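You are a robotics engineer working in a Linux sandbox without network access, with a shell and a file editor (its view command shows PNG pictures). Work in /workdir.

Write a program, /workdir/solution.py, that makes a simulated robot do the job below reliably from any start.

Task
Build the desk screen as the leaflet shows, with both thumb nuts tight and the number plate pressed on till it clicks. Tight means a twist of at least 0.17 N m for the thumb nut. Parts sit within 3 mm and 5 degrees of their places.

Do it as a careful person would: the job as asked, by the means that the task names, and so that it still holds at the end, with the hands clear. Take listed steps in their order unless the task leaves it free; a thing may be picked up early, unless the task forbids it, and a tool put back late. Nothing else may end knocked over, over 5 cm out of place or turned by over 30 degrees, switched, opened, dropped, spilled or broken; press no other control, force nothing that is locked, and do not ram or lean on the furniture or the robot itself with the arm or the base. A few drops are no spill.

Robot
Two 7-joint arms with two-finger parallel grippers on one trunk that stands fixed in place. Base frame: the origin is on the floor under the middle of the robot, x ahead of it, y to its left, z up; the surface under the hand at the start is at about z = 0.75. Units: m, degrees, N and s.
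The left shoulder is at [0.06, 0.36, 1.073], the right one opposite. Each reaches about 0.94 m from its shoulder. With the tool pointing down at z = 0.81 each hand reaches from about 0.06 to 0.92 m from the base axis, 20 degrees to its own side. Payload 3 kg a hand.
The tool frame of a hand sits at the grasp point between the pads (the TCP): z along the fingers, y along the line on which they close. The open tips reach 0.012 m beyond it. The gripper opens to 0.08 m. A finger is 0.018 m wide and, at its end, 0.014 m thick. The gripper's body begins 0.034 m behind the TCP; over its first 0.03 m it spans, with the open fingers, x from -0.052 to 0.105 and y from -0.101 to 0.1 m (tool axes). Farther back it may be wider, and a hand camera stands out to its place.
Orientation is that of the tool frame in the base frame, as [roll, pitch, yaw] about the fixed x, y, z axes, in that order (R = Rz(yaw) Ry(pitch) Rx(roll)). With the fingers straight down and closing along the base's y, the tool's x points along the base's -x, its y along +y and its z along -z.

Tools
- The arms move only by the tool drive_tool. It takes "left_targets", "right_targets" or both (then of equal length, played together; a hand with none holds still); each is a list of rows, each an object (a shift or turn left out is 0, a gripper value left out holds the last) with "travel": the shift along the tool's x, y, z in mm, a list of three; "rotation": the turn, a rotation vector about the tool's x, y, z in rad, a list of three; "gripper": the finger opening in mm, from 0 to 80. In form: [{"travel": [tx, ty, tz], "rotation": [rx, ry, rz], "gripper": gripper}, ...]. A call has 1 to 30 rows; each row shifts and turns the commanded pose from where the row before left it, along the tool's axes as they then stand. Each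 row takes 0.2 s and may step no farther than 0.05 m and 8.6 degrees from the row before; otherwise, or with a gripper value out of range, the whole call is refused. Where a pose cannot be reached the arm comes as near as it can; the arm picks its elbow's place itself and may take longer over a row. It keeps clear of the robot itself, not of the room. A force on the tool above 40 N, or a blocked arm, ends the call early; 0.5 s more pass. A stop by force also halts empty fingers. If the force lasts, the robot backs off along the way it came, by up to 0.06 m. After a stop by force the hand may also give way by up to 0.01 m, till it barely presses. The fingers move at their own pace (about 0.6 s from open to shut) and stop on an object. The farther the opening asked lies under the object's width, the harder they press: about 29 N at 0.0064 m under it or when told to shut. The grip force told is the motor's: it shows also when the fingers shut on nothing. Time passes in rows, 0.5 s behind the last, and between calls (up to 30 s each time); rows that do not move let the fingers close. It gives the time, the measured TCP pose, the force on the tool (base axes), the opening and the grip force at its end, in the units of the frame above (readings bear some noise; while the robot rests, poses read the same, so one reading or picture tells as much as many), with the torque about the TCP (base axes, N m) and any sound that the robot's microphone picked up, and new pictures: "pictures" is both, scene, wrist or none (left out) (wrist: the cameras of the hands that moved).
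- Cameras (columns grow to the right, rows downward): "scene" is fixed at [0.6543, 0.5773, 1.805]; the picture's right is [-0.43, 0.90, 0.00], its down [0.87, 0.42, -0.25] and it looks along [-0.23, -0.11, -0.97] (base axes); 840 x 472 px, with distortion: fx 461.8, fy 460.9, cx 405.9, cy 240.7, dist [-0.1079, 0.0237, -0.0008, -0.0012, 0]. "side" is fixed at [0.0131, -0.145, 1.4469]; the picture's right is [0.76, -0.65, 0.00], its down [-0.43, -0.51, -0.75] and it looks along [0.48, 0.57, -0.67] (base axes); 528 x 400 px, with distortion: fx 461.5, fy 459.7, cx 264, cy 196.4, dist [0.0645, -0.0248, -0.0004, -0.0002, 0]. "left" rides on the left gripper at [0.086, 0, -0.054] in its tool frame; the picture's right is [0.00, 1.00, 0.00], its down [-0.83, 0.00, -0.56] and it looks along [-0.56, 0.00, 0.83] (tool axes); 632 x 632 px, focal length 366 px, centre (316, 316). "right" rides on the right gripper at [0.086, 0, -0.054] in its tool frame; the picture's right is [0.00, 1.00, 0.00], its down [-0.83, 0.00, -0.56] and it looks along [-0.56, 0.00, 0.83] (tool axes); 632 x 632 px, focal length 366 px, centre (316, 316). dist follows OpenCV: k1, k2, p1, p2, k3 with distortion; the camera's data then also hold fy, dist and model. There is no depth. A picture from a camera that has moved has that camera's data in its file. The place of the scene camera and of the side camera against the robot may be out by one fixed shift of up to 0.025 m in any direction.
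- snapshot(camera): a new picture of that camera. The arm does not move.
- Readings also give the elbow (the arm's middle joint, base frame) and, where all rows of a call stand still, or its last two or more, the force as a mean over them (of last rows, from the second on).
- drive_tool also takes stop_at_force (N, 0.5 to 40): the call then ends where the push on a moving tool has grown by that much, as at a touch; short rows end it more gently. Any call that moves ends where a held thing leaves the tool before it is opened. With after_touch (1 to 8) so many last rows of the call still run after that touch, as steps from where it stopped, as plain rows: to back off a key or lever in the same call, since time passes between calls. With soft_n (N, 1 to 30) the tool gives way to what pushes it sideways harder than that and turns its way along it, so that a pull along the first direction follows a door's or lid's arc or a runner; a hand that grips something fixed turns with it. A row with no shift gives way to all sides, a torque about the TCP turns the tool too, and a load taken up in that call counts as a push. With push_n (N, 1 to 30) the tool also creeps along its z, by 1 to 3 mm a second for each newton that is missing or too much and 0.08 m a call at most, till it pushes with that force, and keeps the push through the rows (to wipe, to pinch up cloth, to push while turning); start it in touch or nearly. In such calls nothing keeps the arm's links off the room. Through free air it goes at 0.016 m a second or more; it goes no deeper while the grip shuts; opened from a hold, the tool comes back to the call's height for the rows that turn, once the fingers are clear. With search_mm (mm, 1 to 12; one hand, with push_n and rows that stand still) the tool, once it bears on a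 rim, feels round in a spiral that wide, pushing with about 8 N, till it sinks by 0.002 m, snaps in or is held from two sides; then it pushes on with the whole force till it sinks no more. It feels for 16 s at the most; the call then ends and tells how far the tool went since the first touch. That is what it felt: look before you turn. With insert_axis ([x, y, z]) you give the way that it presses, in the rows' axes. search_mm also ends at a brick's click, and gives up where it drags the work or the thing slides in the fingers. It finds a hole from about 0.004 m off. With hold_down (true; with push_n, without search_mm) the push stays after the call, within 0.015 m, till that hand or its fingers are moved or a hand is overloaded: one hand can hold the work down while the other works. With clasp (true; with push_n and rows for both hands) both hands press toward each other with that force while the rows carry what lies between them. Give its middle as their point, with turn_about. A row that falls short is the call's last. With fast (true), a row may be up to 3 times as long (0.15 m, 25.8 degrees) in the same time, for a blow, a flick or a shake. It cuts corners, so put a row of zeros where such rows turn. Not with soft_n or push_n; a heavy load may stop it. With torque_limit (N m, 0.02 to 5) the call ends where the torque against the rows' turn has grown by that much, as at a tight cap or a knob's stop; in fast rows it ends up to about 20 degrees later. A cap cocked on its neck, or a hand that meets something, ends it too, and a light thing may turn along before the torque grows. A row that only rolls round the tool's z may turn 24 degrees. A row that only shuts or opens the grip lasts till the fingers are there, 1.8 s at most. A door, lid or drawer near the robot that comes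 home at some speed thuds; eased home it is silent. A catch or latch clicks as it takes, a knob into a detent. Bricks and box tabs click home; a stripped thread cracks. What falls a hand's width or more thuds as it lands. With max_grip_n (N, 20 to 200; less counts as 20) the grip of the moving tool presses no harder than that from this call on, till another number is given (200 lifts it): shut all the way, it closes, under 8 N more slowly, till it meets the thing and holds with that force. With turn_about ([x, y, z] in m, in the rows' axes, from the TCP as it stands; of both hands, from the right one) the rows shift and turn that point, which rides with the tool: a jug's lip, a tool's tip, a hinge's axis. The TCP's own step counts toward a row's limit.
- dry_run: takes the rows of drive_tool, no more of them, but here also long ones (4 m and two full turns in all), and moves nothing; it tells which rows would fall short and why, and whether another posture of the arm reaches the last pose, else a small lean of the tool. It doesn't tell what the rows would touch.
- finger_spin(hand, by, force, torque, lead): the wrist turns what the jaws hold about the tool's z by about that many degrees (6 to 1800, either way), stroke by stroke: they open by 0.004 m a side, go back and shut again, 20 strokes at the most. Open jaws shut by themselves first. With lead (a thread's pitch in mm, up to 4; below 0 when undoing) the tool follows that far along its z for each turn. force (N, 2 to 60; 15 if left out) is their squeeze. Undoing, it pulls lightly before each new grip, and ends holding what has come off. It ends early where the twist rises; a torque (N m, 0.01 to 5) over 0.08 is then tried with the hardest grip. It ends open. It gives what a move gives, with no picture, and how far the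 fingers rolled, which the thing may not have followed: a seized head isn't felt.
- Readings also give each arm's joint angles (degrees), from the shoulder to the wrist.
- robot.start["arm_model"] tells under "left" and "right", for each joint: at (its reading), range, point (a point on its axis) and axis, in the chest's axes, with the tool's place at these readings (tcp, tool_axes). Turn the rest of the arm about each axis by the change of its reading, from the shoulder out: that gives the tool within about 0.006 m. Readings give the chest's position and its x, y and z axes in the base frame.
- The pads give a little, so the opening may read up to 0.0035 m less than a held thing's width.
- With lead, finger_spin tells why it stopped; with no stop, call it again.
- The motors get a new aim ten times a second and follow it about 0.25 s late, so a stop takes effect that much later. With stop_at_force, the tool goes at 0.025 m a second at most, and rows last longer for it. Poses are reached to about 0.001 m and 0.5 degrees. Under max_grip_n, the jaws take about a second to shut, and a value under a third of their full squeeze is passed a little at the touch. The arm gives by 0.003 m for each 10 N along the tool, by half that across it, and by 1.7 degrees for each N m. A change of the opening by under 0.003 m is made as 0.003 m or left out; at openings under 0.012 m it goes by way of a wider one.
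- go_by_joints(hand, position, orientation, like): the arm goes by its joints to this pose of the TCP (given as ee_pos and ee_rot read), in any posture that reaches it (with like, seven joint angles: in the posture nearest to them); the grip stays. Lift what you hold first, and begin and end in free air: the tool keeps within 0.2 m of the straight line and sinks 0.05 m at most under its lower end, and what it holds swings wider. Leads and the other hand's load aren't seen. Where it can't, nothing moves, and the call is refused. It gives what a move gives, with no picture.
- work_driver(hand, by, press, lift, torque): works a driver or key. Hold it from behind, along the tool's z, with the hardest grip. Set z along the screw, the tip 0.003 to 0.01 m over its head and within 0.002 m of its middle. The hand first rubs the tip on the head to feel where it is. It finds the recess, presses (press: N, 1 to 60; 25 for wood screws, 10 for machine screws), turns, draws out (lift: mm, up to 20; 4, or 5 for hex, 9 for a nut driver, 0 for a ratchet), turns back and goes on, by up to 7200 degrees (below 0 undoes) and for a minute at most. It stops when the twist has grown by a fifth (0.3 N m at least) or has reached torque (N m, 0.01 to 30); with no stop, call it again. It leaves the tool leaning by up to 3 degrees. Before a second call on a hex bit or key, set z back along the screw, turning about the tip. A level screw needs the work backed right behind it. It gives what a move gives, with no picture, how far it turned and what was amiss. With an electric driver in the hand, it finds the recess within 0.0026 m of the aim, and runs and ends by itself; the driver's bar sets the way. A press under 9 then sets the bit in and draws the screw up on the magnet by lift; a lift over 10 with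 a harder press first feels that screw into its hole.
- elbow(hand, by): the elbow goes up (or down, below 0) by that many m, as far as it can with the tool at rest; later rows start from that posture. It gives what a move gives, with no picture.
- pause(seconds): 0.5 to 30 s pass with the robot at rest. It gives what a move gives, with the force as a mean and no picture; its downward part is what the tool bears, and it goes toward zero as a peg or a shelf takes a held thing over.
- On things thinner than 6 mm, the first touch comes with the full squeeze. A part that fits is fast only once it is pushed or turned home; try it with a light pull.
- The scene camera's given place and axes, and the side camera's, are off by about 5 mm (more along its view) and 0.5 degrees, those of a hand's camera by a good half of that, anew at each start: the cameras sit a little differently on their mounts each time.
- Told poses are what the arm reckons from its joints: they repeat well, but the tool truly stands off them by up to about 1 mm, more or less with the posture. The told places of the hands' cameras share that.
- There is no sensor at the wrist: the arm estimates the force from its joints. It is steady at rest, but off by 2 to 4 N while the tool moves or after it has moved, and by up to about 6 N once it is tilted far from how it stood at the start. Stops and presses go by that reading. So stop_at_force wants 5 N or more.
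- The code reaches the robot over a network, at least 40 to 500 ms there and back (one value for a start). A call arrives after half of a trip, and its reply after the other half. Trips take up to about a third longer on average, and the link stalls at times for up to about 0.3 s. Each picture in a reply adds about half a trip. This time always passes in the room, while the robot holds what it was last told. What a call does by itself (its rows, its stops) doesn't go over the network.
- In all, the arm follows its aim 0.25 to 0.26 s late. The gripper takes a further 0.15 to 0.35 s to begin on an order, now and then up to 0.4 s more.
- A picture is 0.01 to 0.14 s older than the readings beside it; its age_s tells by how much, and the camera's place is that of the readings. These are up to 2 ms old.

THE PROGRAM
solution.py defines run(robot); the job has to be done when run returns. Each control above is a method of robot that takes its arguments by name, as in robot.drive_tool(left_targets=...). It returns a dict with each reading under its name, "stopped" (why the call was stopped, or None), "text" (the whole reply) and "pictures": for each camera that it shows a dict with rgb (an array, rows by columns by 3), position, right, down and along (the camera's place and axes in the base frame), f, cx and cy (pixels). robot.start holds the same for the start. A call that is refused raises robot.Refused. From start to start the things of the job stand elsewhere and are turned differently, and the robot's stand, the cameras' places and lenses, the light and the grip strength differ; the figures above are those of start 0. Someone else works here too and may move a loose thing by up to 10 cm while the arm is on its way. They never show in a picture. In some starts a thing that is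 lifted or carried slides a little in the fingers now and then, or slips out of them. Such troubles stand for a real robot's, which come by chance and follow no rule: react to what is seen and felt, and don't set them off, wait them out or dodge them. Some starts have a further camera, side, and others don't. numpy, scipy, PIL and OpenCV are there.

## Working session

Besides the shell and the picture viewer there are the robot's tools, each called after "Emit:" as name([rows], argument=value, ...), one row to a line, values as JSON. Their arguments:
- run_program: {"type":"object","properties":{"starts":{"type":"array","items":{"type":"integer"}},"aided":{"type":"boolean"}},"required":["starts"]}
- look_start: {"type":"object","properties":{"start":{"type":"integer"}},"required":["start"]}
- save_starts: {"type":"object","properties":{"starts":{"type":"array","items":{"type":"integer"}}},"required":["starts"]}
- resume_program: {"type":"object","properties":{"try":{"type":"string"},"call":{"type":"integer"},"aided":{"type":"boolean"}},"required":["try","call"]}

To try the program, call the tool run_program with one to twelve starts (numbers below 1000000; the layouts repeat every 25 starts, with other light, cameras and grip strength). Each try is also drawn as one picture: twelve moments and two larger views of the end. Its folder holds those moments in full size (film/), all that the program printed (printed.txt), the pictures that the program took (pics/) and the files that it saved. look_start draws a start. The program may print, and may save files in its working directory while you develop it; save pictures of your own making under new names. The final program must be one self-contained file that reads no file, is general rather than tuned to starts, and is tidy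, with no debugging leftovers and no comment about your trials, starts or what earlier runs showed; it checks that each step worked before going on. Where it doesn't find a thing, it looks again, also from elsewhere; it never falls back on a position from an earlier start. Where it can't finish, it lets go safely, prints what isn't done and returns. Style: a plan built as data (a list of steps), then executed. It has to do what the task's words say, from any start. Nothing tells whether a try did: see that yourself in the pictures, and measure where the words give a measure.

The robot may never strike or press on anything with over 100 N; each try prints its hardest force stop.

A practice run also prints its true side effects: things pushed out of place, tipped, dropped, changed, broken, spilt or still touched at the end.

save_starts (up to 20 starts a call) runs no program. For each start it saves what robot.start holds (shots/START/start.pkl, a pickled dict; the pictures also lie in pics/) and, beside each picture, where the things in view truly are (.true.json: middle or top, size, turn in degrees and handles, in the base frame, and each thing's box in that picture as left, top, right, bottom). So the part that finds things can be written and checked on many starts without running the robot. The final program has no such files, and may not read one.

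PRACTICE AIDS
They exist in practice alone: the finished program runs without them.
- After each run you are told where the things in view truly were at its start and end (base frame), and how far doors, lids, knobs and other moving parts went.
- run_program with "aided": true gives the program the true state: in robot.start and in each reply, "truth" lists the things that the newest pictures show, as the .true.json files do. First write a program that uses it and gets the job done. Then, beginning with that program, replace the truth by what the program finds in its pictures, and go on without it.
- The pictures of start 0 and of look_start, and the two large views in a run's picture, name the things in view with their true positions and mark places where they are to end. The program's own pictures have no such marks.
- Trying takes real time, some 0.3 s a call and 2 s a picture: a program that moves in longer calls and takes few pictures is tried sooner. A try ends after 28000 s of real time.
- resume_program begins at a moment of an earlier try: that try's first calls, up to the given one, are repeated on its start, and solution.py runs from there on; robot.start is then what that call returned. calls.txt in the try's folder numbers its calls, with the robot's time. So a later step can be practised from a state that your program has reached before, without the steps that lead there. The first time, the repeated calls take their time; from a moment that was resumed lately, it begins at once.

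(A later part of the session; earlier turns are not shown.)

```bash
cd /workdir && ls -la . src dev runs && cat src/a_geom.py src/b_shape.py src/c_kit.py
```

```text
.:
total 92
drwxr-xr-x  9 agent agent  4096 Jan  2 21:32 .
drwxr-xr-x 22 root  root   4096 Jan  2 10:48 ..
drwxr-xr-x  2 agent agent  4096 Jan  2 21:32 __pycache__
drwxr-xr-x  3 agent agent  4096 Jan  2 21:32 dev
drwxr-xr-x  2 agent agent  4096 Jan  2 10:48 pics
drwxr-xr-x  8 agent agent  4096 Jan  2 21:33 runs
drwxr-xr-x 17 agent agent  4096 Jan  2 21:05 shots
-rw-r--r--  1 agent agent 56594 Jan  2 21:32 solution.py
drwxr-xr-x  2 agent agent  4096 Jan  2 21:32 src
drwxr-xr-x  3 agent agent  4096 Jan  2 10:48 start0

dev:
total 6152
drwxr-xr-x 3 agent agent    4096 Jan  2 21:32 .
drwxr-xr-x 9 agent agent    4096 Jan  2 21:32 ..
-rw-r--r-- 1 agent agent    3278 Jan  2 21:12 base.py
-rw-r--r-- 1 agent agent     837 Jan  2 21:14 crop.py
-rw-r--r-- 1 agent agent    1402 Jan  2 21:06 e1.py
-rw-r--r-- 1 agent agent    1582 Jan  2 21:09 e2.py
-rw-r--r-- 1 agent agent    2106 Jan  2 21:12 e3.py
-rw-r--r-- 1 agent agent    2122 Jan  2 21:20 e4.py
-rw-r--r-- 1 agent agent     703 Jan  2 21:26 e5.py
-rw-r--r-- 1 agent agent     376 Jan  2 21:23 fing.pkl
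-rw-r--r-- 1 agent agent    3976 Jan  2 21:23 fing.py
-rw-r--r-- 1 agent agent    3403 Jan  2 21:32 hooks.py
-rw-r--r-- 1 agent agent 1795788 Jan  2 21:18 m.png
-rw-r--r-- 1 agent agent 2423782 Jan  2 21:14 m2.png
-rw-r--r-- 1 agent agent 1975014 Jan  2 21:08 m3.png
-rw-r--r-- 1 agent agent    8760 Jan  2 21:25 meas.py
-rw-r--r-- 1 agent agent    7499 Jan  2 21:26 meas0.pkl
-rw-r--r-- 1 agent agent    7475 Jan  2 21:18 meas0_cam.pkl
-rwxr-xr-x 1 agent agent     221 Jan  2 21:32 mk.sh
-rw-r--r-- 1 agent agent     804 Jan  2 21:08 mos.py
drwxr-xr-x 2 agent agent    4096 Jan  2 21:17 ov
-rw-r--r-- 1 agent agent    1025 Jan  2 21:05 summ.py
-rw-r--r-- 1 agent agent    1482 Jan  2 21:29 t_vis.py

runs:
total 32
drwxr-xr-x 8 agent agent 4096 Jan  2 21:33 .
drwxr-xr-x 9 agent agent 4096 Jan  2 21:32 ..
drwxr-xr-x 4 agent agent 4096 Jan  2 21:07 003_start0
drwxr-xr-x 4 agent agent 4096 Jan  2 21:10 004_start0
drwxr-xr-x 4 agent agent 4096 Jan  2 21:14 005_start0
drwxr-xr-x 4 agent agent 4096 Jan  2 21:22 006_start0
drwxr-xr-x 4 agent agent 4096 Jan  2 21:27 007_start0
drwxr-xr-x 4 agent agent 4096 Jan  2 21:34 008_start0

src:
total 76
drwxr-xr-x 2 agent agent  4096 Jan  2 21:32 .
drwxr-xr-x 9 agent agent  4096 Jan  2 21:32 ..
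-rw-r--r-- 1 agent agent  2837 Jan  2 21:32 a_geom.py
-rw-r--r-- 1 agent agent  4774 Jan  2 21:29 b_shape.py
-rw-r--r-- 1 agent agent  4581 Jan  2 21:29 c_kit.py
-rw-r--r-- 1 agent agent 15220 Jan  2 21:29 d_vision.py
-rw-r--r-- 1 agent agent  8414 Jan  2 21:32 e_arm.py
-rw-r--r-- 1 agent agent 11073 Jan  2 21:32 f_cell.py
-rw-r--r-- 1 agent agent  6292 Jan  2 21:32 g_jobs.py
"""Builds the desk screen: posts, pin board, joining rail, pane, top rail, thumb nuts and number plate.

Lengths are in mm and angles in degrees, in the robot's base frame. Parts are found by fitting the edges
of their models to the hand cameras' pictures; every pick and every fit is checked before the next step.
"""
import copy
import itertools
from dataclasses import dataclass
from functools import cached_property, lru_cache

import cv2
import numpy as np
from scipy.ndimage import gaussian_filter1d
from scipy.spatial.transform import Rotation

HANDS = ('left', 'right')
EX, EY, EZ = np.eye(3)


# ---------------------------------------------------------------- poses

def vec(*values):
    return np.array(values, float)


def unit(v):
    return v / np.maximum(np.linalg.norm(v, axis=-1, keepdims=True), 1e-9)


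def wrap(angle, period=360.0):
    return (angle + period / 2) % period - period / 2


def turn(axis, degrees):
    return Rotation.from_rotvec(np.radians(degrees) * np.asarray(axis, float)).as_matrix()


def rotvec(R):
    """The rotation vector of a matrix, in degrees."""
    return np.degrees(Rotation.from_matrix(R).as_rotvec())


class Pose:
    """A rigid transform."""

    def __init__(self, p=(0, 0, 0), R=None):
        self.p = np.array(p, float)
        self.R = np.eye(3) if R is None else np.array(R, float)

    def __matmul__(self, other):
        return Pose(self.R @ other.p + self.p, self.R @ other.R)

    def __call__(self, points):
        return np.asarray(points, float) @ self.R.T + self.p

    @property
    def inv(self):
        return Pose(-self.R.T @ self.p, self.R.T)

    @property
    def yaw(self):
        return np.degrees(np.arctan2(self.R[1, 0], self.R[0, 0]))

    @property
    def tilt(self):
        return np.degrees(np.arccos(np.clip(self.R[2, 2], -1, 1)))

    def shifted(self, by):
        return Pose(self.p + by, self.R)

    def raised(self, by):
        return self.shifted(by * EZ)

    def nudged(self, step):
        """Shifted by step[:3] and turned by step[3:] about its own origin, along the outer axes."""
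        return Pose(self.p + step[:3], turn(step[3:], 1) @ self.R)

    def minus(self, other):
        """The step that nudges other onto this pose."""
        return np.r_[self.p - other.p, rotvec(self.R @ other.R.T)]

    def stepped(self, step, pivot=(0, 0, 0)):
        """Shifted by step[:3] and turned by step[3:] about a point of its own, along its own axes."""
        return self @ Pose(pivot) @ Pose(step[:3], turn(step[3:], 1)) @ Pose(pivot).inv

    def step_from(self, other, pivot=(0, 0, 0)):
        """The step of other that leads to this pose."""
        change = (other @ Pose(pivot)).inv @ self @ Pose(pivot)
        return np.r_[change.p, rotvec(change.R)]


def flat(x, y, z, yaw=0.0):
    return Pose((x, y, z), turn(EZ, yaw))


# ---------------------------------------------------------------- shapes

class Shape:
    """Boxes and upright cylinders, with points sampled along the edges that they show."""

    def __init__(self, boxes=(), cylinders=(), lines=(), rings=(), spacing=4.0, drawn=None):
        self.boxes = np.array(boxes, float).reshape(-1, 3, 2)
        self.cylinders = list(cylinders)
        self.points, self.tangents = np.zeros((0, 3)), np.zeros((0, 3))
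        self.spacing = spacing
        for box in self.boxes[:drawn]:
            self._add_box(box)
        for a, b in lines:
            self._add(*self._sample(vec(*a), vec(*b)))
        for x, y, z, r in [*rings, *((x, y, top, r) for x, y, r, _, top in self.cylinders)]:
            a = np.linspace(0, 2 * np.pi, 20, endpoint=False)
            radial = np.c_[np.cos(a), np.sin(a), 0 * a]
            self._add(vec(x, y, z) + r * radial, np.cross(EZ, radial))

    def _add(self, points, tangents):
        self.points, self.tangents = np.r_[self.points, points], np.r_[self.tangents, tangents]

    def _sample(self, a, b):
        length = np.linalg.norm(b - a)
        n = int(np.clip(round(length / self.spacing), 2, 36))
        return a + (np.arange(n)[:, None] + 1) / (n + 1) * (b - a), np.tile((b - a) / length, (n, 1))

    def _add_box(self, box):
        """Adds those parts of a box's edges that are creases of the whole body."""
        for axis, ends in itertools.product(range(3), itertools.product((0, 1), repeat=2)):
            i, j = (axis + 1) % 3, (axis + 2) % 3
            a, b = box[:, 0].copy(), box[:, 1].copy()
            a[i] = b[i] = box[i, ends[0]]
            a[j] = b[j] = box[j, ends[1]]
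            points, tangents = self._sample(a, b)
            around = [0.05 * (s * np.eye(3)[i] + t * np.eye(3)[j]) for s in (-1, 1) for t in (-1, 1)]
            crease = sum(self.contains(points + d).astype(int) for d in around) % 2 == 1
            self._add(points[crease], tangents[crease])

    def contains(self, points):
        p = points[:, None, :]
        return ((p > self.boxes[None, :, :, 0]) & (p < self.boxes[None, :, :, 1])).all(2).any(1)

    def distance(self, points):
        """How near the nearest of the points comes to the body."""
        solids = [*self.boxes, *(np.array(block(2 * r, 2 * r, low, top, x, y)) for x, y, r, low, top in self.cylinders)]
        return min(np.linalg.norm(points - np.clip(points, b[:, 0], b[:, 1]), axis=1).min() for b in solids)

    @cached_property
    def ball(self):
        """The middle and radius of a ball round the body."""
        middle = (self.points.min(0) + self.points.max(0)) / 2
        return middle, np.linalg.norm(self.points - middle, axis=1).max()

    def edges(self, eye):
        """Edge points and their directions, with the outlines that the cylinders show from eye."""
        points, tangents = [self.points], [self.tangents]
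        for x, y, r, low, top in self.cylinders:
            side = r * unit(np.cross(EZ, vec(x, y, 0) - eye * (1, 1, 0)))
            for s in (-1, 1):
                p, t = self._sample(vec(x, y, low) + s * side, vec(x, y, top) + s * side)
                points.append(p)
                tangents.append(t)
        return np.concatenate(points), np.concatenate(tangents)

    def hides(self, eye, points, grow=-0.1):
        """Which points lie behind the body as seen from eye (all in the body's frame)."""
        d = points - eye
        d = np.where(np.abs(d) < 1e-6, 1e-6, d)
        hidden = np.zeros(len(points), bool)
        for box in self.boxes:
            t0, t1 = (box[:, 0] - grow - eye) / d, (box[:, 1] + grow - eye) / d
            enter, leave = np.minimum(t0, t1).max(1), np.maximum(t0, t1).min(1)
            hidden |= (enter < leave) & (enter < 1) & (leave > 0)
        for x, y, r, low, top in self.cylinders:
            o, a = eye[:2] - (x, y), (d[:, :2] ** 2).sum(1)
            mid = -(d[:, :2] @ o) / a
            half = np.sqrt(np.maximum(mid ** 2 - (o @ o - (r + grow) ** 2) / a, 0))
            t0, t1 = (low - grow - eye[2]) / d[:, 2], (top + grow - eye[2]) / d[:, 2]
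            enter, leave = np.maximum(mid - half, np.minimum(t0, t1)), np.minimum(mid + half, np.maximum(t0, t1))
            hidden |= (enter < leave) & (enter < 1) & (leave > 0)
        return hidden


def block(length, width, low, top, x=0.0, y=0.0):
    return (x - length / 2, x + length / 2), (y - width / 2, y + width / 2), (low, top)


def gap(a, pose_a, b, pose_b, far=60.0):
    """The distance between two shapes, or far if it is more."""
    if np.linalg.norm(pose_a(a.ball[0]) - pose_b(b.ball[0])) > a.ball[1] + b.ball[1] + far:
        return far
    a_in_b = pose_b.inv @ pose_a
    return min(far, b.distance(a_in_b(a.points)), a.distance(a_in_b.inv(b.points)))


# ---------------------------------------------------------------- the kit (origins at the middle of the underside)

TABLE = 750.0
BOARD_TOP = 22.0
SOCKET_X, SOCKET_FLOOR, BEAM_TOP = 150.0, 8.0, 38.0
POST_TOP, STUD_TOP, STUD_X = 196.0, 215.0, -4.0
BOTH = (-1, 1)

FOOT = Shape([block(359, 90, 0, 7.7), block(276.7, 35.9, 1, 37.1),
              *(block(7.35, 35.9, 1, 37.1, x=s * 165.325) for s in BOTH),
              *(block(337.9, 6.3, 1, 37.1, y=s * 14.8) for s in BOTH),
              *(block(23.3, 6.3, 1, 37.1, x=s * SOCKET_X, y=t * 14.8) for s in BOTH for t in BOTH)])
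POST = Shape([block(14.4, 21.7, 0, 195.5, x=-3.65), *(block(10.85, 7.35, 0, 195.5, 5.425, s * 7.175) for s in BOTH)],
             [(STUD_X, 0, 2.85, 195.5, 213.8)], spacing=2.5)
PIN_BOARD = Shape([block(291, 5.6, 0, 99.9), block(273.2, 10.8, 7, 93)])
JOINING_RAIL = Shape([*(block(275.9, 2.6, 0, 19.4, y=s * 5.25) for s in BOTH), block(275.9, 8.5, 6, 14),
                      block(291, 6.1, 6, 14)], spacing=2.5)
PANE = Shape([block(291.2, 5.9, 0, 58.8)], spacing=2.5)
TOP_RAIL = Shape([block(334, 22.4, 0, 10)], rings=[(s * x, 0, 10, r) for s in BOTH for x, r in ((154, 3.1), (30, 1.7))])
NUT = Shape(cylinders=[(0, 0, 12.05, 3.9, 14.7)], rings=[(0, 0, 14.7, 2.9), (0, 0, 3.9, 12.05)])
PLATE = Shape([block(109.3, 5.2, 1, 46.4), block(109.3, 12, 0, 7.1)], spacing=2.5)
FITTINGS_BOARD = Shape([block(329.7, 160, 0, 21.5)], spacing=6)
PANEL_STAND = Shape([block(320, 160, 0, 21.5)], spacing=6)


@dataclass(eq=False)
class Part:
    """A thing on the table. Its pose is in the base frame, or in the tool frame while an arm holds it."""
    name: str
    shape: Shape
    board: str = None       # the board that it comes on
    home: Pose = None       # its place on that board
    grasp: float = 0.0      # height of the TCP over its underside
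    width: float = 0.0      # its width between the pads
    lean: float = 0.03      # how far from upright it may stand
    pose: Pose = None
    floor: float = TABLE    # height of its underside while it stands
    holder: object = None
    fitted: bool = False


def new_kit():
    fittings, stand = 'fittings board', 'panel stand'
    parts = [
        Part('foot', FOOT, grasp=25, width=36),
        Part(fittings, FITTINGS_BOARD),
        Part(stand, PANEL_STAND),
        Part('inner post', POST, fittings, flat(30, 45, 4, -90), 186, 22, lean=0.3),
        Part('outer post', POST, fittings, flat(110, 45, 4), 186, 22, lean=0.3),
        Part('pin board', PIN_BOARD, stand, flat(0, 50, 4), 84, 12, lean=0.3),
        Part('joining rail', JOINING_RAIL, stand, flat(0, -55, BOARD_TOP), 15, 13),
        Part('frosted pane', PANE, stand, flat(0, -5, 8), 48, 6, lean=0.3),
        Part('top rail', TOP_RAIL, fittings, flat(0, -55, BOARD_TOP), 13.5, 22),
        Part('outer thumb nut', NUT, fittings, flat(70, -8, BOARD_TOP), 14, 24),
        Part('inner thumb nut', NUT, fittings, flat(-20, -8, BOARD_TOP), 14, 24),
        Part('number plate', PLATE, fittings, flat(-85, 45, BOARD_TOP), 21, 5, lean=0.3),
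    ]
    return {part.name: part for part in parts}


# ---------------------------------------------------------------- the hand (tool frame)

DOWN = Pose(R=np.diag([-1.0, 1.0, -1.0]))
CAMERA = Pose((86.3, 0, -54.15), turn(EY, -34.23) @ turn(EZ, 90))


@lru_cache(maxsize=None)
def hand_shape(opening):
    """The room that the gripper and its camera take."""
    fingers = [box for s in BOTH for box in (block(18, 14, -6, 12, y=s * (opening / 2 + 7)),
                                             block(21, 22, -34, -6, y=s * (opening / 2 + 16)))]
    return Shape([*fingers, block(48, 202, -64, -34), block(86, 120, -64, -36, x=-9),
                  block(86, 204, -200, -64, x=-9), block(75, 44, -100, -36, x=68)], spacing=12)


@lru_cache(maxsize=None)
def hand_blind(opening):
    """What of the gripper stands in its own camera's view."""
    fingers = [box for s in BOTH for box in (block(19, 16, -8, 12, y=s * (opening / 2 + 7.5)),
                                             block(24, 28, -50, -8, y=s * (opening / 2 + 16)))]
    return Shape([*fingers, block(80, 200, -64, -37, x=-8)], drawn=0)


def pad_outline(opening):
    """The clear edges of the dark finger pads."""
    lines = []
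    for s in BOTH:
        y = [s * (opening / 2 + depth) for depth in (1, 2, 7, 8, 9.42, 9.26)]
        lines += [((-8.04, y[0], -5.66), (-8.04, y[2], -5.66)), ((8.71, y[1], 9.65), (8.71, y[3], 9.65)),
                  ((8.71, y[4], -5), (8.71, y[5], 10)), ((-8, y[3], -5.66), (8, y[3], -5.66))]
    return Shape(lines=lines, spacing=1.0)
```

```bash
cd /workdir && cat src/d_vision.py
```

```text
# ---------------------------------------------------------------- seeing

class View:
    """A picture with the place that it was taken from."""

    def __init__(self, picture, arm=None, tools=None, opening=0.0):
        self.arm, self.tools, self.opening = arm, tools, opening
        self.focal = vec(picture['f'], picture.get('fy', picture['f']))
        self.centre = vec(picture['cx'], picture['cy']) - 0.5
        image = np.ascontiguousarray(picture['rgb'][..., :3])
        if picture.get('dist') is not None:
            lens = np.array([[self.focal[0], 0, self.centre[0]], [0, self.focal[1], self.centre[1]], [0, 0, 1]])
            image = cv2.undistort(image, lens, np.array(picture['dist'], float))
        self.image = image.astype(np.float32) * np.float32(150 / max(np.percentile(image, 90), 1))
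        axes = np.array([picture['right'], picture['down'], picture['along']], float).T
        self.told = Pose(1000 * np.array(picture['position']), Rotation.from_matrix(axes).as_matrix())
        self.error = np.zeros(6)
        rows, columns = np.mgrid[20:image.shape[0] - 20:25, 20:image.shape[1] - 20:25]
        spots = np.c_[columns.ravel(), rows.ravel()]
        self.grain = max(0.5, np.percentile(self.contrast(spots, np.tile((1.0, 0), (len(spots), 1)), 2)[1], 40))

    def camera(self, riding=False):
        """The camera's pose; riding: as it stands to things in the hand."""
        if self.arm is None:
            return self.told
        camera = self.tools[self.arm.hand] @ self.arm.mount
        return camera if riding else camera.stepped(self.error)

    def place_of(self, part):
        return self.tools[part.holder.hand] @ part.pose if part.holder else part.pose

    def pixels(self, local):
        return local[:, :2] / np.maximum(local[:, 2:], 1e-3) * self.focal + self.centre

    def inside(self, local, border=6):
        uv, (height, width) = self.pixels(local), self.image.shape[:2]
        return (local[:, 2] > 20) & (uv > border).all(1) & (uv < (width - border, height - border)).all(1)

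    def contrast(self, pixels, normals, reach):
        """The picture's gradient across each edge point, at offsets of up to reach pixels."""
        offsets = np.arange(-reach - 3, reach + 3.01, 0.5)
        along = normals[:, ::-1] * (-1, 1)
        profile = 0
        for k in (-1.5, 0, 1.5):
            at = (pixels[:, None] + k * along[:, None] + offsets[None, :, None] * normals[:, None]).astype(np.float32)
            profile = profile + cv2.remap(self.image, at, None, cv2.INTER_CUBIC, borderMode=cv2.BORDER_REPLICATE) / 3
        slope = gaussian_filter1d(profile, 1.2, axis=1, order=1)
        return offsets[4:-4], 2 * np.sqrt((slope ** 2).mean(2))[:, 4:-4]

    def clearness(self, contrast):
        """From 0 for the picture's grain to 1 for a plain edge."""
        return np.clip((contrast / self.grain - 2) / 4, 0, 1)

    @cached_property
    def wood(self):
        """From 0 to 1: how much each pixel has the colour of the boards."""
        smooth = cv2.GaussianBlur(self.image, (0, 0), 1.0) + 6
        redness = np.log(smooth[..., 0] / smooth[..., 1])
        lit = smooth[..., 1] > 60
        return np.clip((redness - np.median(redness[lit]) - 0.09) / 0.08, 0, 1)

    def plan(self, image, corner, size, scale, height):
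        """An image of this view drawn as a map of the level plane at that height, and where it is known."""
        rows, columns = np.mgrid[:size[1], :size[0]]
        ground = np.c_[corner[0] + scale * columns.ravel(), corner[1] + scale * rows.ravel(), np.full(rows.size, height)]
        local = self.camera().inv(ground)
        known = self.inside(local)
        if self.arm:
            mount = self.arm.mount
            known[known] = ~hand_blind(round(self.opening)).hides(mount.p, mount(local[known]), grow=1.5)
        at = np.clip(self.pixels(local), -10, 5000).reshape(size[1], size[0], 2).astype(np.float32)
        return cv2.remap(image, at, None, cv2.INTER_LINEAR), known.reshape(size[1], size[0])


class Outline:
    """The edge points of a part that a view should show, and how they move in it with the poses."""

    def __init__(self, view, part, others):
        self.view, self.part = view, part
        self.riding = part.holder is not None and part.holder is view.arm
        camera, pose = view.camera(self.riding), view.place_of(part)
        in_camera = camera.inv @ pose
        points, tangents = part.shape.edges(in_camera.inv.p)
        local = in_camera(points)
        keep = view.inside(local)
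        for other in {part, *others}:
            if keep.any() and other.pose is not None:
                to_other = view.place_of(other).inv @ camera
                keep[keep] = ~other.shape.hides(to_other.p, to_other(local[keep]), -0.1 if other is part else 0.3)
        if view.arm and part.name != 'pads':
            mount = view.arm.mount
            keep[keep] = ~hand_blind(round(view.opening)).hides(mount.p, mount(local[keep]), grow=0.8)
        run = view.pixels(in_camera(points + 0.1 * tangents)) - view.pixels(local)
        keep &= np.linalg.norm(run, axis=1) > 0.025 * view.focal[0] / np.maximum(local[:, 2], 1)
        self.points, self.local = points[keep], local[keep]
        self.pixels, self.normals = view.pixels(self.local), unit(run[keep])[:, ::-1] * (-1, 1)
        depth, across = self.local[:, 2:], self.normals * view.focal
        slope = np.c_[across / depth, -(across * self.local[:, :2]).sum(1, keepdims=True) / depth ** 2]
        own = slope @ in_camera.R
        self.by_part = np.c_[own, np.radians(np.cross(self.points - pivot_of(part), own))]
        self.by_camera = -np.c_[slope, np.radians(np.cross(self.local, slope))]

    def __len__(self):
        return len(self.points)

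    def match(self, reach):
        """For each point the offset of the nearest edge in the picture, and how clear that edge is."""
        offsets, contrast = self.view.contrast(self.pixels, self.normals, reach)
        mid, before, after = contrast[:, 1:-1], contrast[:, :-2], contrast[:, 2:]
        liking = np.minimum(mid, 12 * self.view.grain) * np.exp(-0.5 * (offsets[1:-1] / (0.6 * reach)) ** 2)
        liking[(mid <= before) | (mid < after)] = 0
        best = np.arange(len(self)), liking.argmax(1)
        a, b, c = before[best], mid[best], after[best]
        offset = offsets[1:-1][best[1]] + np.clip(0.25 * (a - c) / np.minimum(a - 2 * b + c, -1e-6), -0.5, 0.5)
        return offset, self.view.clearness(b) * (liking[best] > 0)


def pivot_of(part):
    """The point of a part that it turns about: where it is held, else where it stands."""
    return part.pose.inv.p if part.holder else np.zeros(3)


def outlines(views, part, others):
    return [o for o in (Outline(view, part, others) for view in views) if len(o) >= 4]


def expectation(part):
    """The pose that a part's support or the pads give it, and how firmly (mm and degrees, along its own axes)."""
    if part.holder:
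        return part.pose, vec(4, 0.4, 4, 0.5, 4, 0.5)
    return flat(*part.pose.p[:2], part.floor, part.pose.yaw), vec(5, 5, 0.6, part.lean, min(part.lean, 0.3), 5)


def slide(views, part, others, span):
    """Tries all steps of the part within span (mm and degrees) and takes the one that lies best on the edges."""
    seen = outlines(views, part, others)
    if not seen:
        return
    slopes = np.concatenate([o.by_part for o in seen])
    sharpness = np.percentile(np.abs(slopes), 90, axis=0)
    counts = np.minimum(np.ceil(np.array(span) * sharpness / 1.2), 14).astype(int)
    steps = np.array(list(itertools.product(*(np.linspace(-s, s, 2 * n + 1) * (n > 0) for s, n in zip(span, counts)))))
    score = -0.02 * len(slopes) * ((steps / np.maximum(span, 1e-6)) ** 2).sum(1)
    for o in seen:
        shifts = steps @ o.by_part.T
        reach = int(min(np.abs(shifts).max() + 2, 60))
        offsets, contrast = o.view.contrast(o.pixels, o.normals, reach)
        fit = gaussian_filter1d(np.tanh(contrast / (10 * o.view.grain)), 1.0, axis=1)
        index = np.clip(np.rint((shifts - offsets[0]) * 2).astype(int), 0, len(offsets) - 1)
        score += fit[np.arange(len(o)), index] @ rarity(o.by_part, slopes)
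    part.pose = part.pose.stepped(steps[score.argmax()], pivot_of(part))


def rarity(slopes, among):
    """Weights that let the few edges across a long part count beside the many along it."""
    share = unit(among[:, :3]) ** 2
    return unit(slopes[:, :3]) ** 2 @ (1 / np.sqrt(3 * share.mean(0) + 0.05))


def refine(views, parts, others, reaches=(3, 2.5, 2, 1.5), calibrate=None):
    """Least squares of the parts' poses on the edges; with calibrate, of that arm's camera mount too."""
    priors = [(p.pose, np.full(6, 1e-3)) if p.name == 'pads' else expectation(p) for p in parts]
    size = 6 * (len(parts) + len(views) + 1)
    for reach in reaches:
        normal, pull = np.zeros((size, size)), np.zeros(size)
        for (i, part), (j, view) in itertools.product(enumerate(parts), enumerate(views, len(parts))):
            o = Outline(view, part, others)
            if len(o) < 4:
                continue
            offset, clear = o.match(reach)
            weight = 2.0 * clear / (1 + (offset / (0.3 * reach)) ** 2)
            slopes = np.zeros((len(o), size))
            slopes[:, 6 * i:6 * i + 6] = o.by_part
            slopes[:, 6 * j:6 * j + 6] = 0 if o.riding else o.by_camera
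            slopes[:, -6:] = o.by_camera if calibrate else 0
            normal += slopes.T @ (slopes * weight[:, None])
            pull += slopes.T @ (weight * offset)
        now = [*(p.pose.step_from(mean, pivot_of(p)) for p, (mean, _) in zip(parts, priors)),
               *(view.error for view in views), calibrate.mount.step_from(CAMERA) if calibrate else np.zeros(6)]
        spread = [*(s for _, s in priors), *[np.repeat((0.15, 0.03), 3)] * len(views), np.repeat((3.0, 0.35), 3)]
        firmness = np.concatenate(spread) ** -2.0
        steps = np.linalg.solve(normal + np.diag(firmness), pull - firmness * np.concatenate(now)).reshape(-1, 6)
        for part, step in zip(parts, steps):
            part.pose = part.pose.stepped(step, pivot_of(part))
        for view, step in zip(views, steps[len(parts):]):
            view.error = view.error + step
        if calibrate:
            calibrate.mount = calibrate.mount.stepped(steps[-1])
    for view in views:
        view.error = view.error * (len(views) > 1)


def support(views, part, others, axes=(0, 1)):
    """The share of the part's edges that the pictures bear out, in the worst of those directions."""
    found, wanted = np.zeros(3), np.zeros(3)
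    for o in outlines(views, part, others):
        offset, clear = o.match(2.5)
        share = unit(o.by_part[:, :3]) ** 2
        found += (np.minimum(2 * clear, 1) * np.exp(-(offset / 1.1) ** 4)) @ share
        wanted += share.sum(0)
    return (found / (wanted + 1.0))[list(axes)].min()


def locate(views, part, others, span=(4, 4, 0, 0, 0, 1.5)):
    """Fits a part that lies near its believed pose, and tells how well the pictures bear that out."""
    slide(views, part, others, span)
    refine(views, [part], others)
    return support(views, part, others, (1,) if part.holder else (0, 1))


def peaks(scores, corner, scale, yaws, count, apart):
    """The best separate places in a stack of score maps, one map a yaw: (score, x, y, yaw)."""
    best, which = scores.max(0), scores.argmax(0)
    found = []
    for _ in range(count):
        row, column = np.unravel_index(best.argmax(), best.shape)
        found.append((best[row, column], corner[0] + scale * column, corner[1] + scale * row, yaws[which[row, column]]))
        cv2.circle(best, (int(column), int(row)), int(apart / scale), -1e9, -1)
    return found


def wooden_boards(views, low, high, scale=5.0):
    """Likely places of the two boards between the corners low and high, by their colour."""
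    size = np.ceil((high - low) / scale).astype(int) + 1
    wood, known = np.zeros(size[::-1], np.float32), np.zeros(size[::-1], bool)
    for view in views:
        colour, shown = view.plan(view.wood, low, size, scale, TABLE + BOARD_TOP)
        wood, known = np.maximum(wood, colour * shown), known | shown
    evidence = (wood - 0.25 * known).astype(np.float32)
    half = int(215 / scale)
    y, x = scale * np.mgrid[-half:half + 1, -half:half + 1]
    yaws, scores = np.arange(-90, 90, 3.0), []
    for a in np.radians(yaws):
        beyond = np.maximum(np.abs(x * np.cos(a) + y * np.sin(a)) - 163, np.abs(y * np.cos(a) - x * np.sin(a)) - 81)
        mask = np.where(beyond < 0, 1.0, np.where(beyond < 25, -1.0, 0)) / (beyond < 0).sum()
        scores.append(cv2.filter2D(evidence, -1, mask.astype(np.float32), borderType=cv2.BORDER_CONSTANT))
    return [p[1:] for p in peaks(np.array(scores), low, scale, yaws, 4, 200) if p[0] > 0.04]


def likely_places(view, shape, floor, around, radius, count=4):
    """Likely places of an upright shape within radius of a point, by its edges as seen from above."""
    reach = shape.ball[1]
    scale = 2.0 if reach > 100 else 1.0
    level = (np.abs(shape.tangents[:, 2]) < 0.1) & (shape.points[:, 2] > 3)
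    level &= ~shape.hides(vec(0, 0, 1e5), shape.points + 0.3 * EZ)
    points, tangents = shape.points[level], shape.tangents[level]
    weights = rarity(tangents, tangents)
    half, wide = int(reach / scale) + 2, int(radius / scale)
    corner = around[:2] - scale * (half + wide)
    yaws = [0.0] if shape is NUT else np.arange(-90, 90, min(6.0, 200 / reach * scale))
    scores = np.zeros((len(yaws), 2 * wide + 1, 2 * wide + 1), np.float32)
    heights = np.rint(points[:, 2] / 4)
    for height in np.unique(heights):
        at = heights == height
        image, known = view.plan(view.image, corner, [2 * (half + wide) + 1] * 2, scale, floor + points[at, 2].mean())
        image = cv2.GaussianBlur(image, (0, 0), 0.7)
        doubled = ((cv2.Sobel(image, -1, 1, 0) + 1j * cv2.Sobel(image, -1, 0, 1)) ** 2).mean(2) / 64
        doubled *= cv2.erode(known.astype(np.uint8), np.ones((5, 5))) / (np.abs(doubled) + (4 * view.grain) ** 2)
        field = cv2.GaussianBlur(np.dstack([doubled.real, doubled.imag]).astype(np.float32), (0, 0), 0.8)
        for k, yaw in enumerate(yaws):
            spot = np.rint(points[at] @ turn(EZ, yaw).T / scale).astype(int) + half
            angle = 2 * (np.arctan2(tangents[at, 1], tangents[at, 0]) + np.radians(yaw))
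            template = np.zeros((2 * half + 1, 2 * half + 1, 2), np.float32)
            np.add.at(template, (spot[:, 1], spot[:, 0]), -np.c_[np.cos(angle), np.sin(angle)] * weights[at, None])
            scores[k] += cv2.matchTemplate(field, template, cv2.TM_CCORR)
    return [flat(x, y, floor, yaw) for _, x, y, yaw in peaks(scores, corner + scale * half, scale, yaws, count, 12)]


def calibrate_by_pads(view):
    """Sets a hand camera's mount from where its picture shows the finger pads."""
    arm = view.arm
    pads = Part('pads', pad_outline(view.opening), pose=Pose(), holder=arm)
    for span in (9, 1.5):
        slide([view], pads, [], (span, span, span, 0, 0, 0))
        arm.mount, pads.pose = pads.pose.inv @ arm.mount, Pose()
    refine([view], [pads], [], calibrate=arm)
    return support([view], pads, [], (1,))
```

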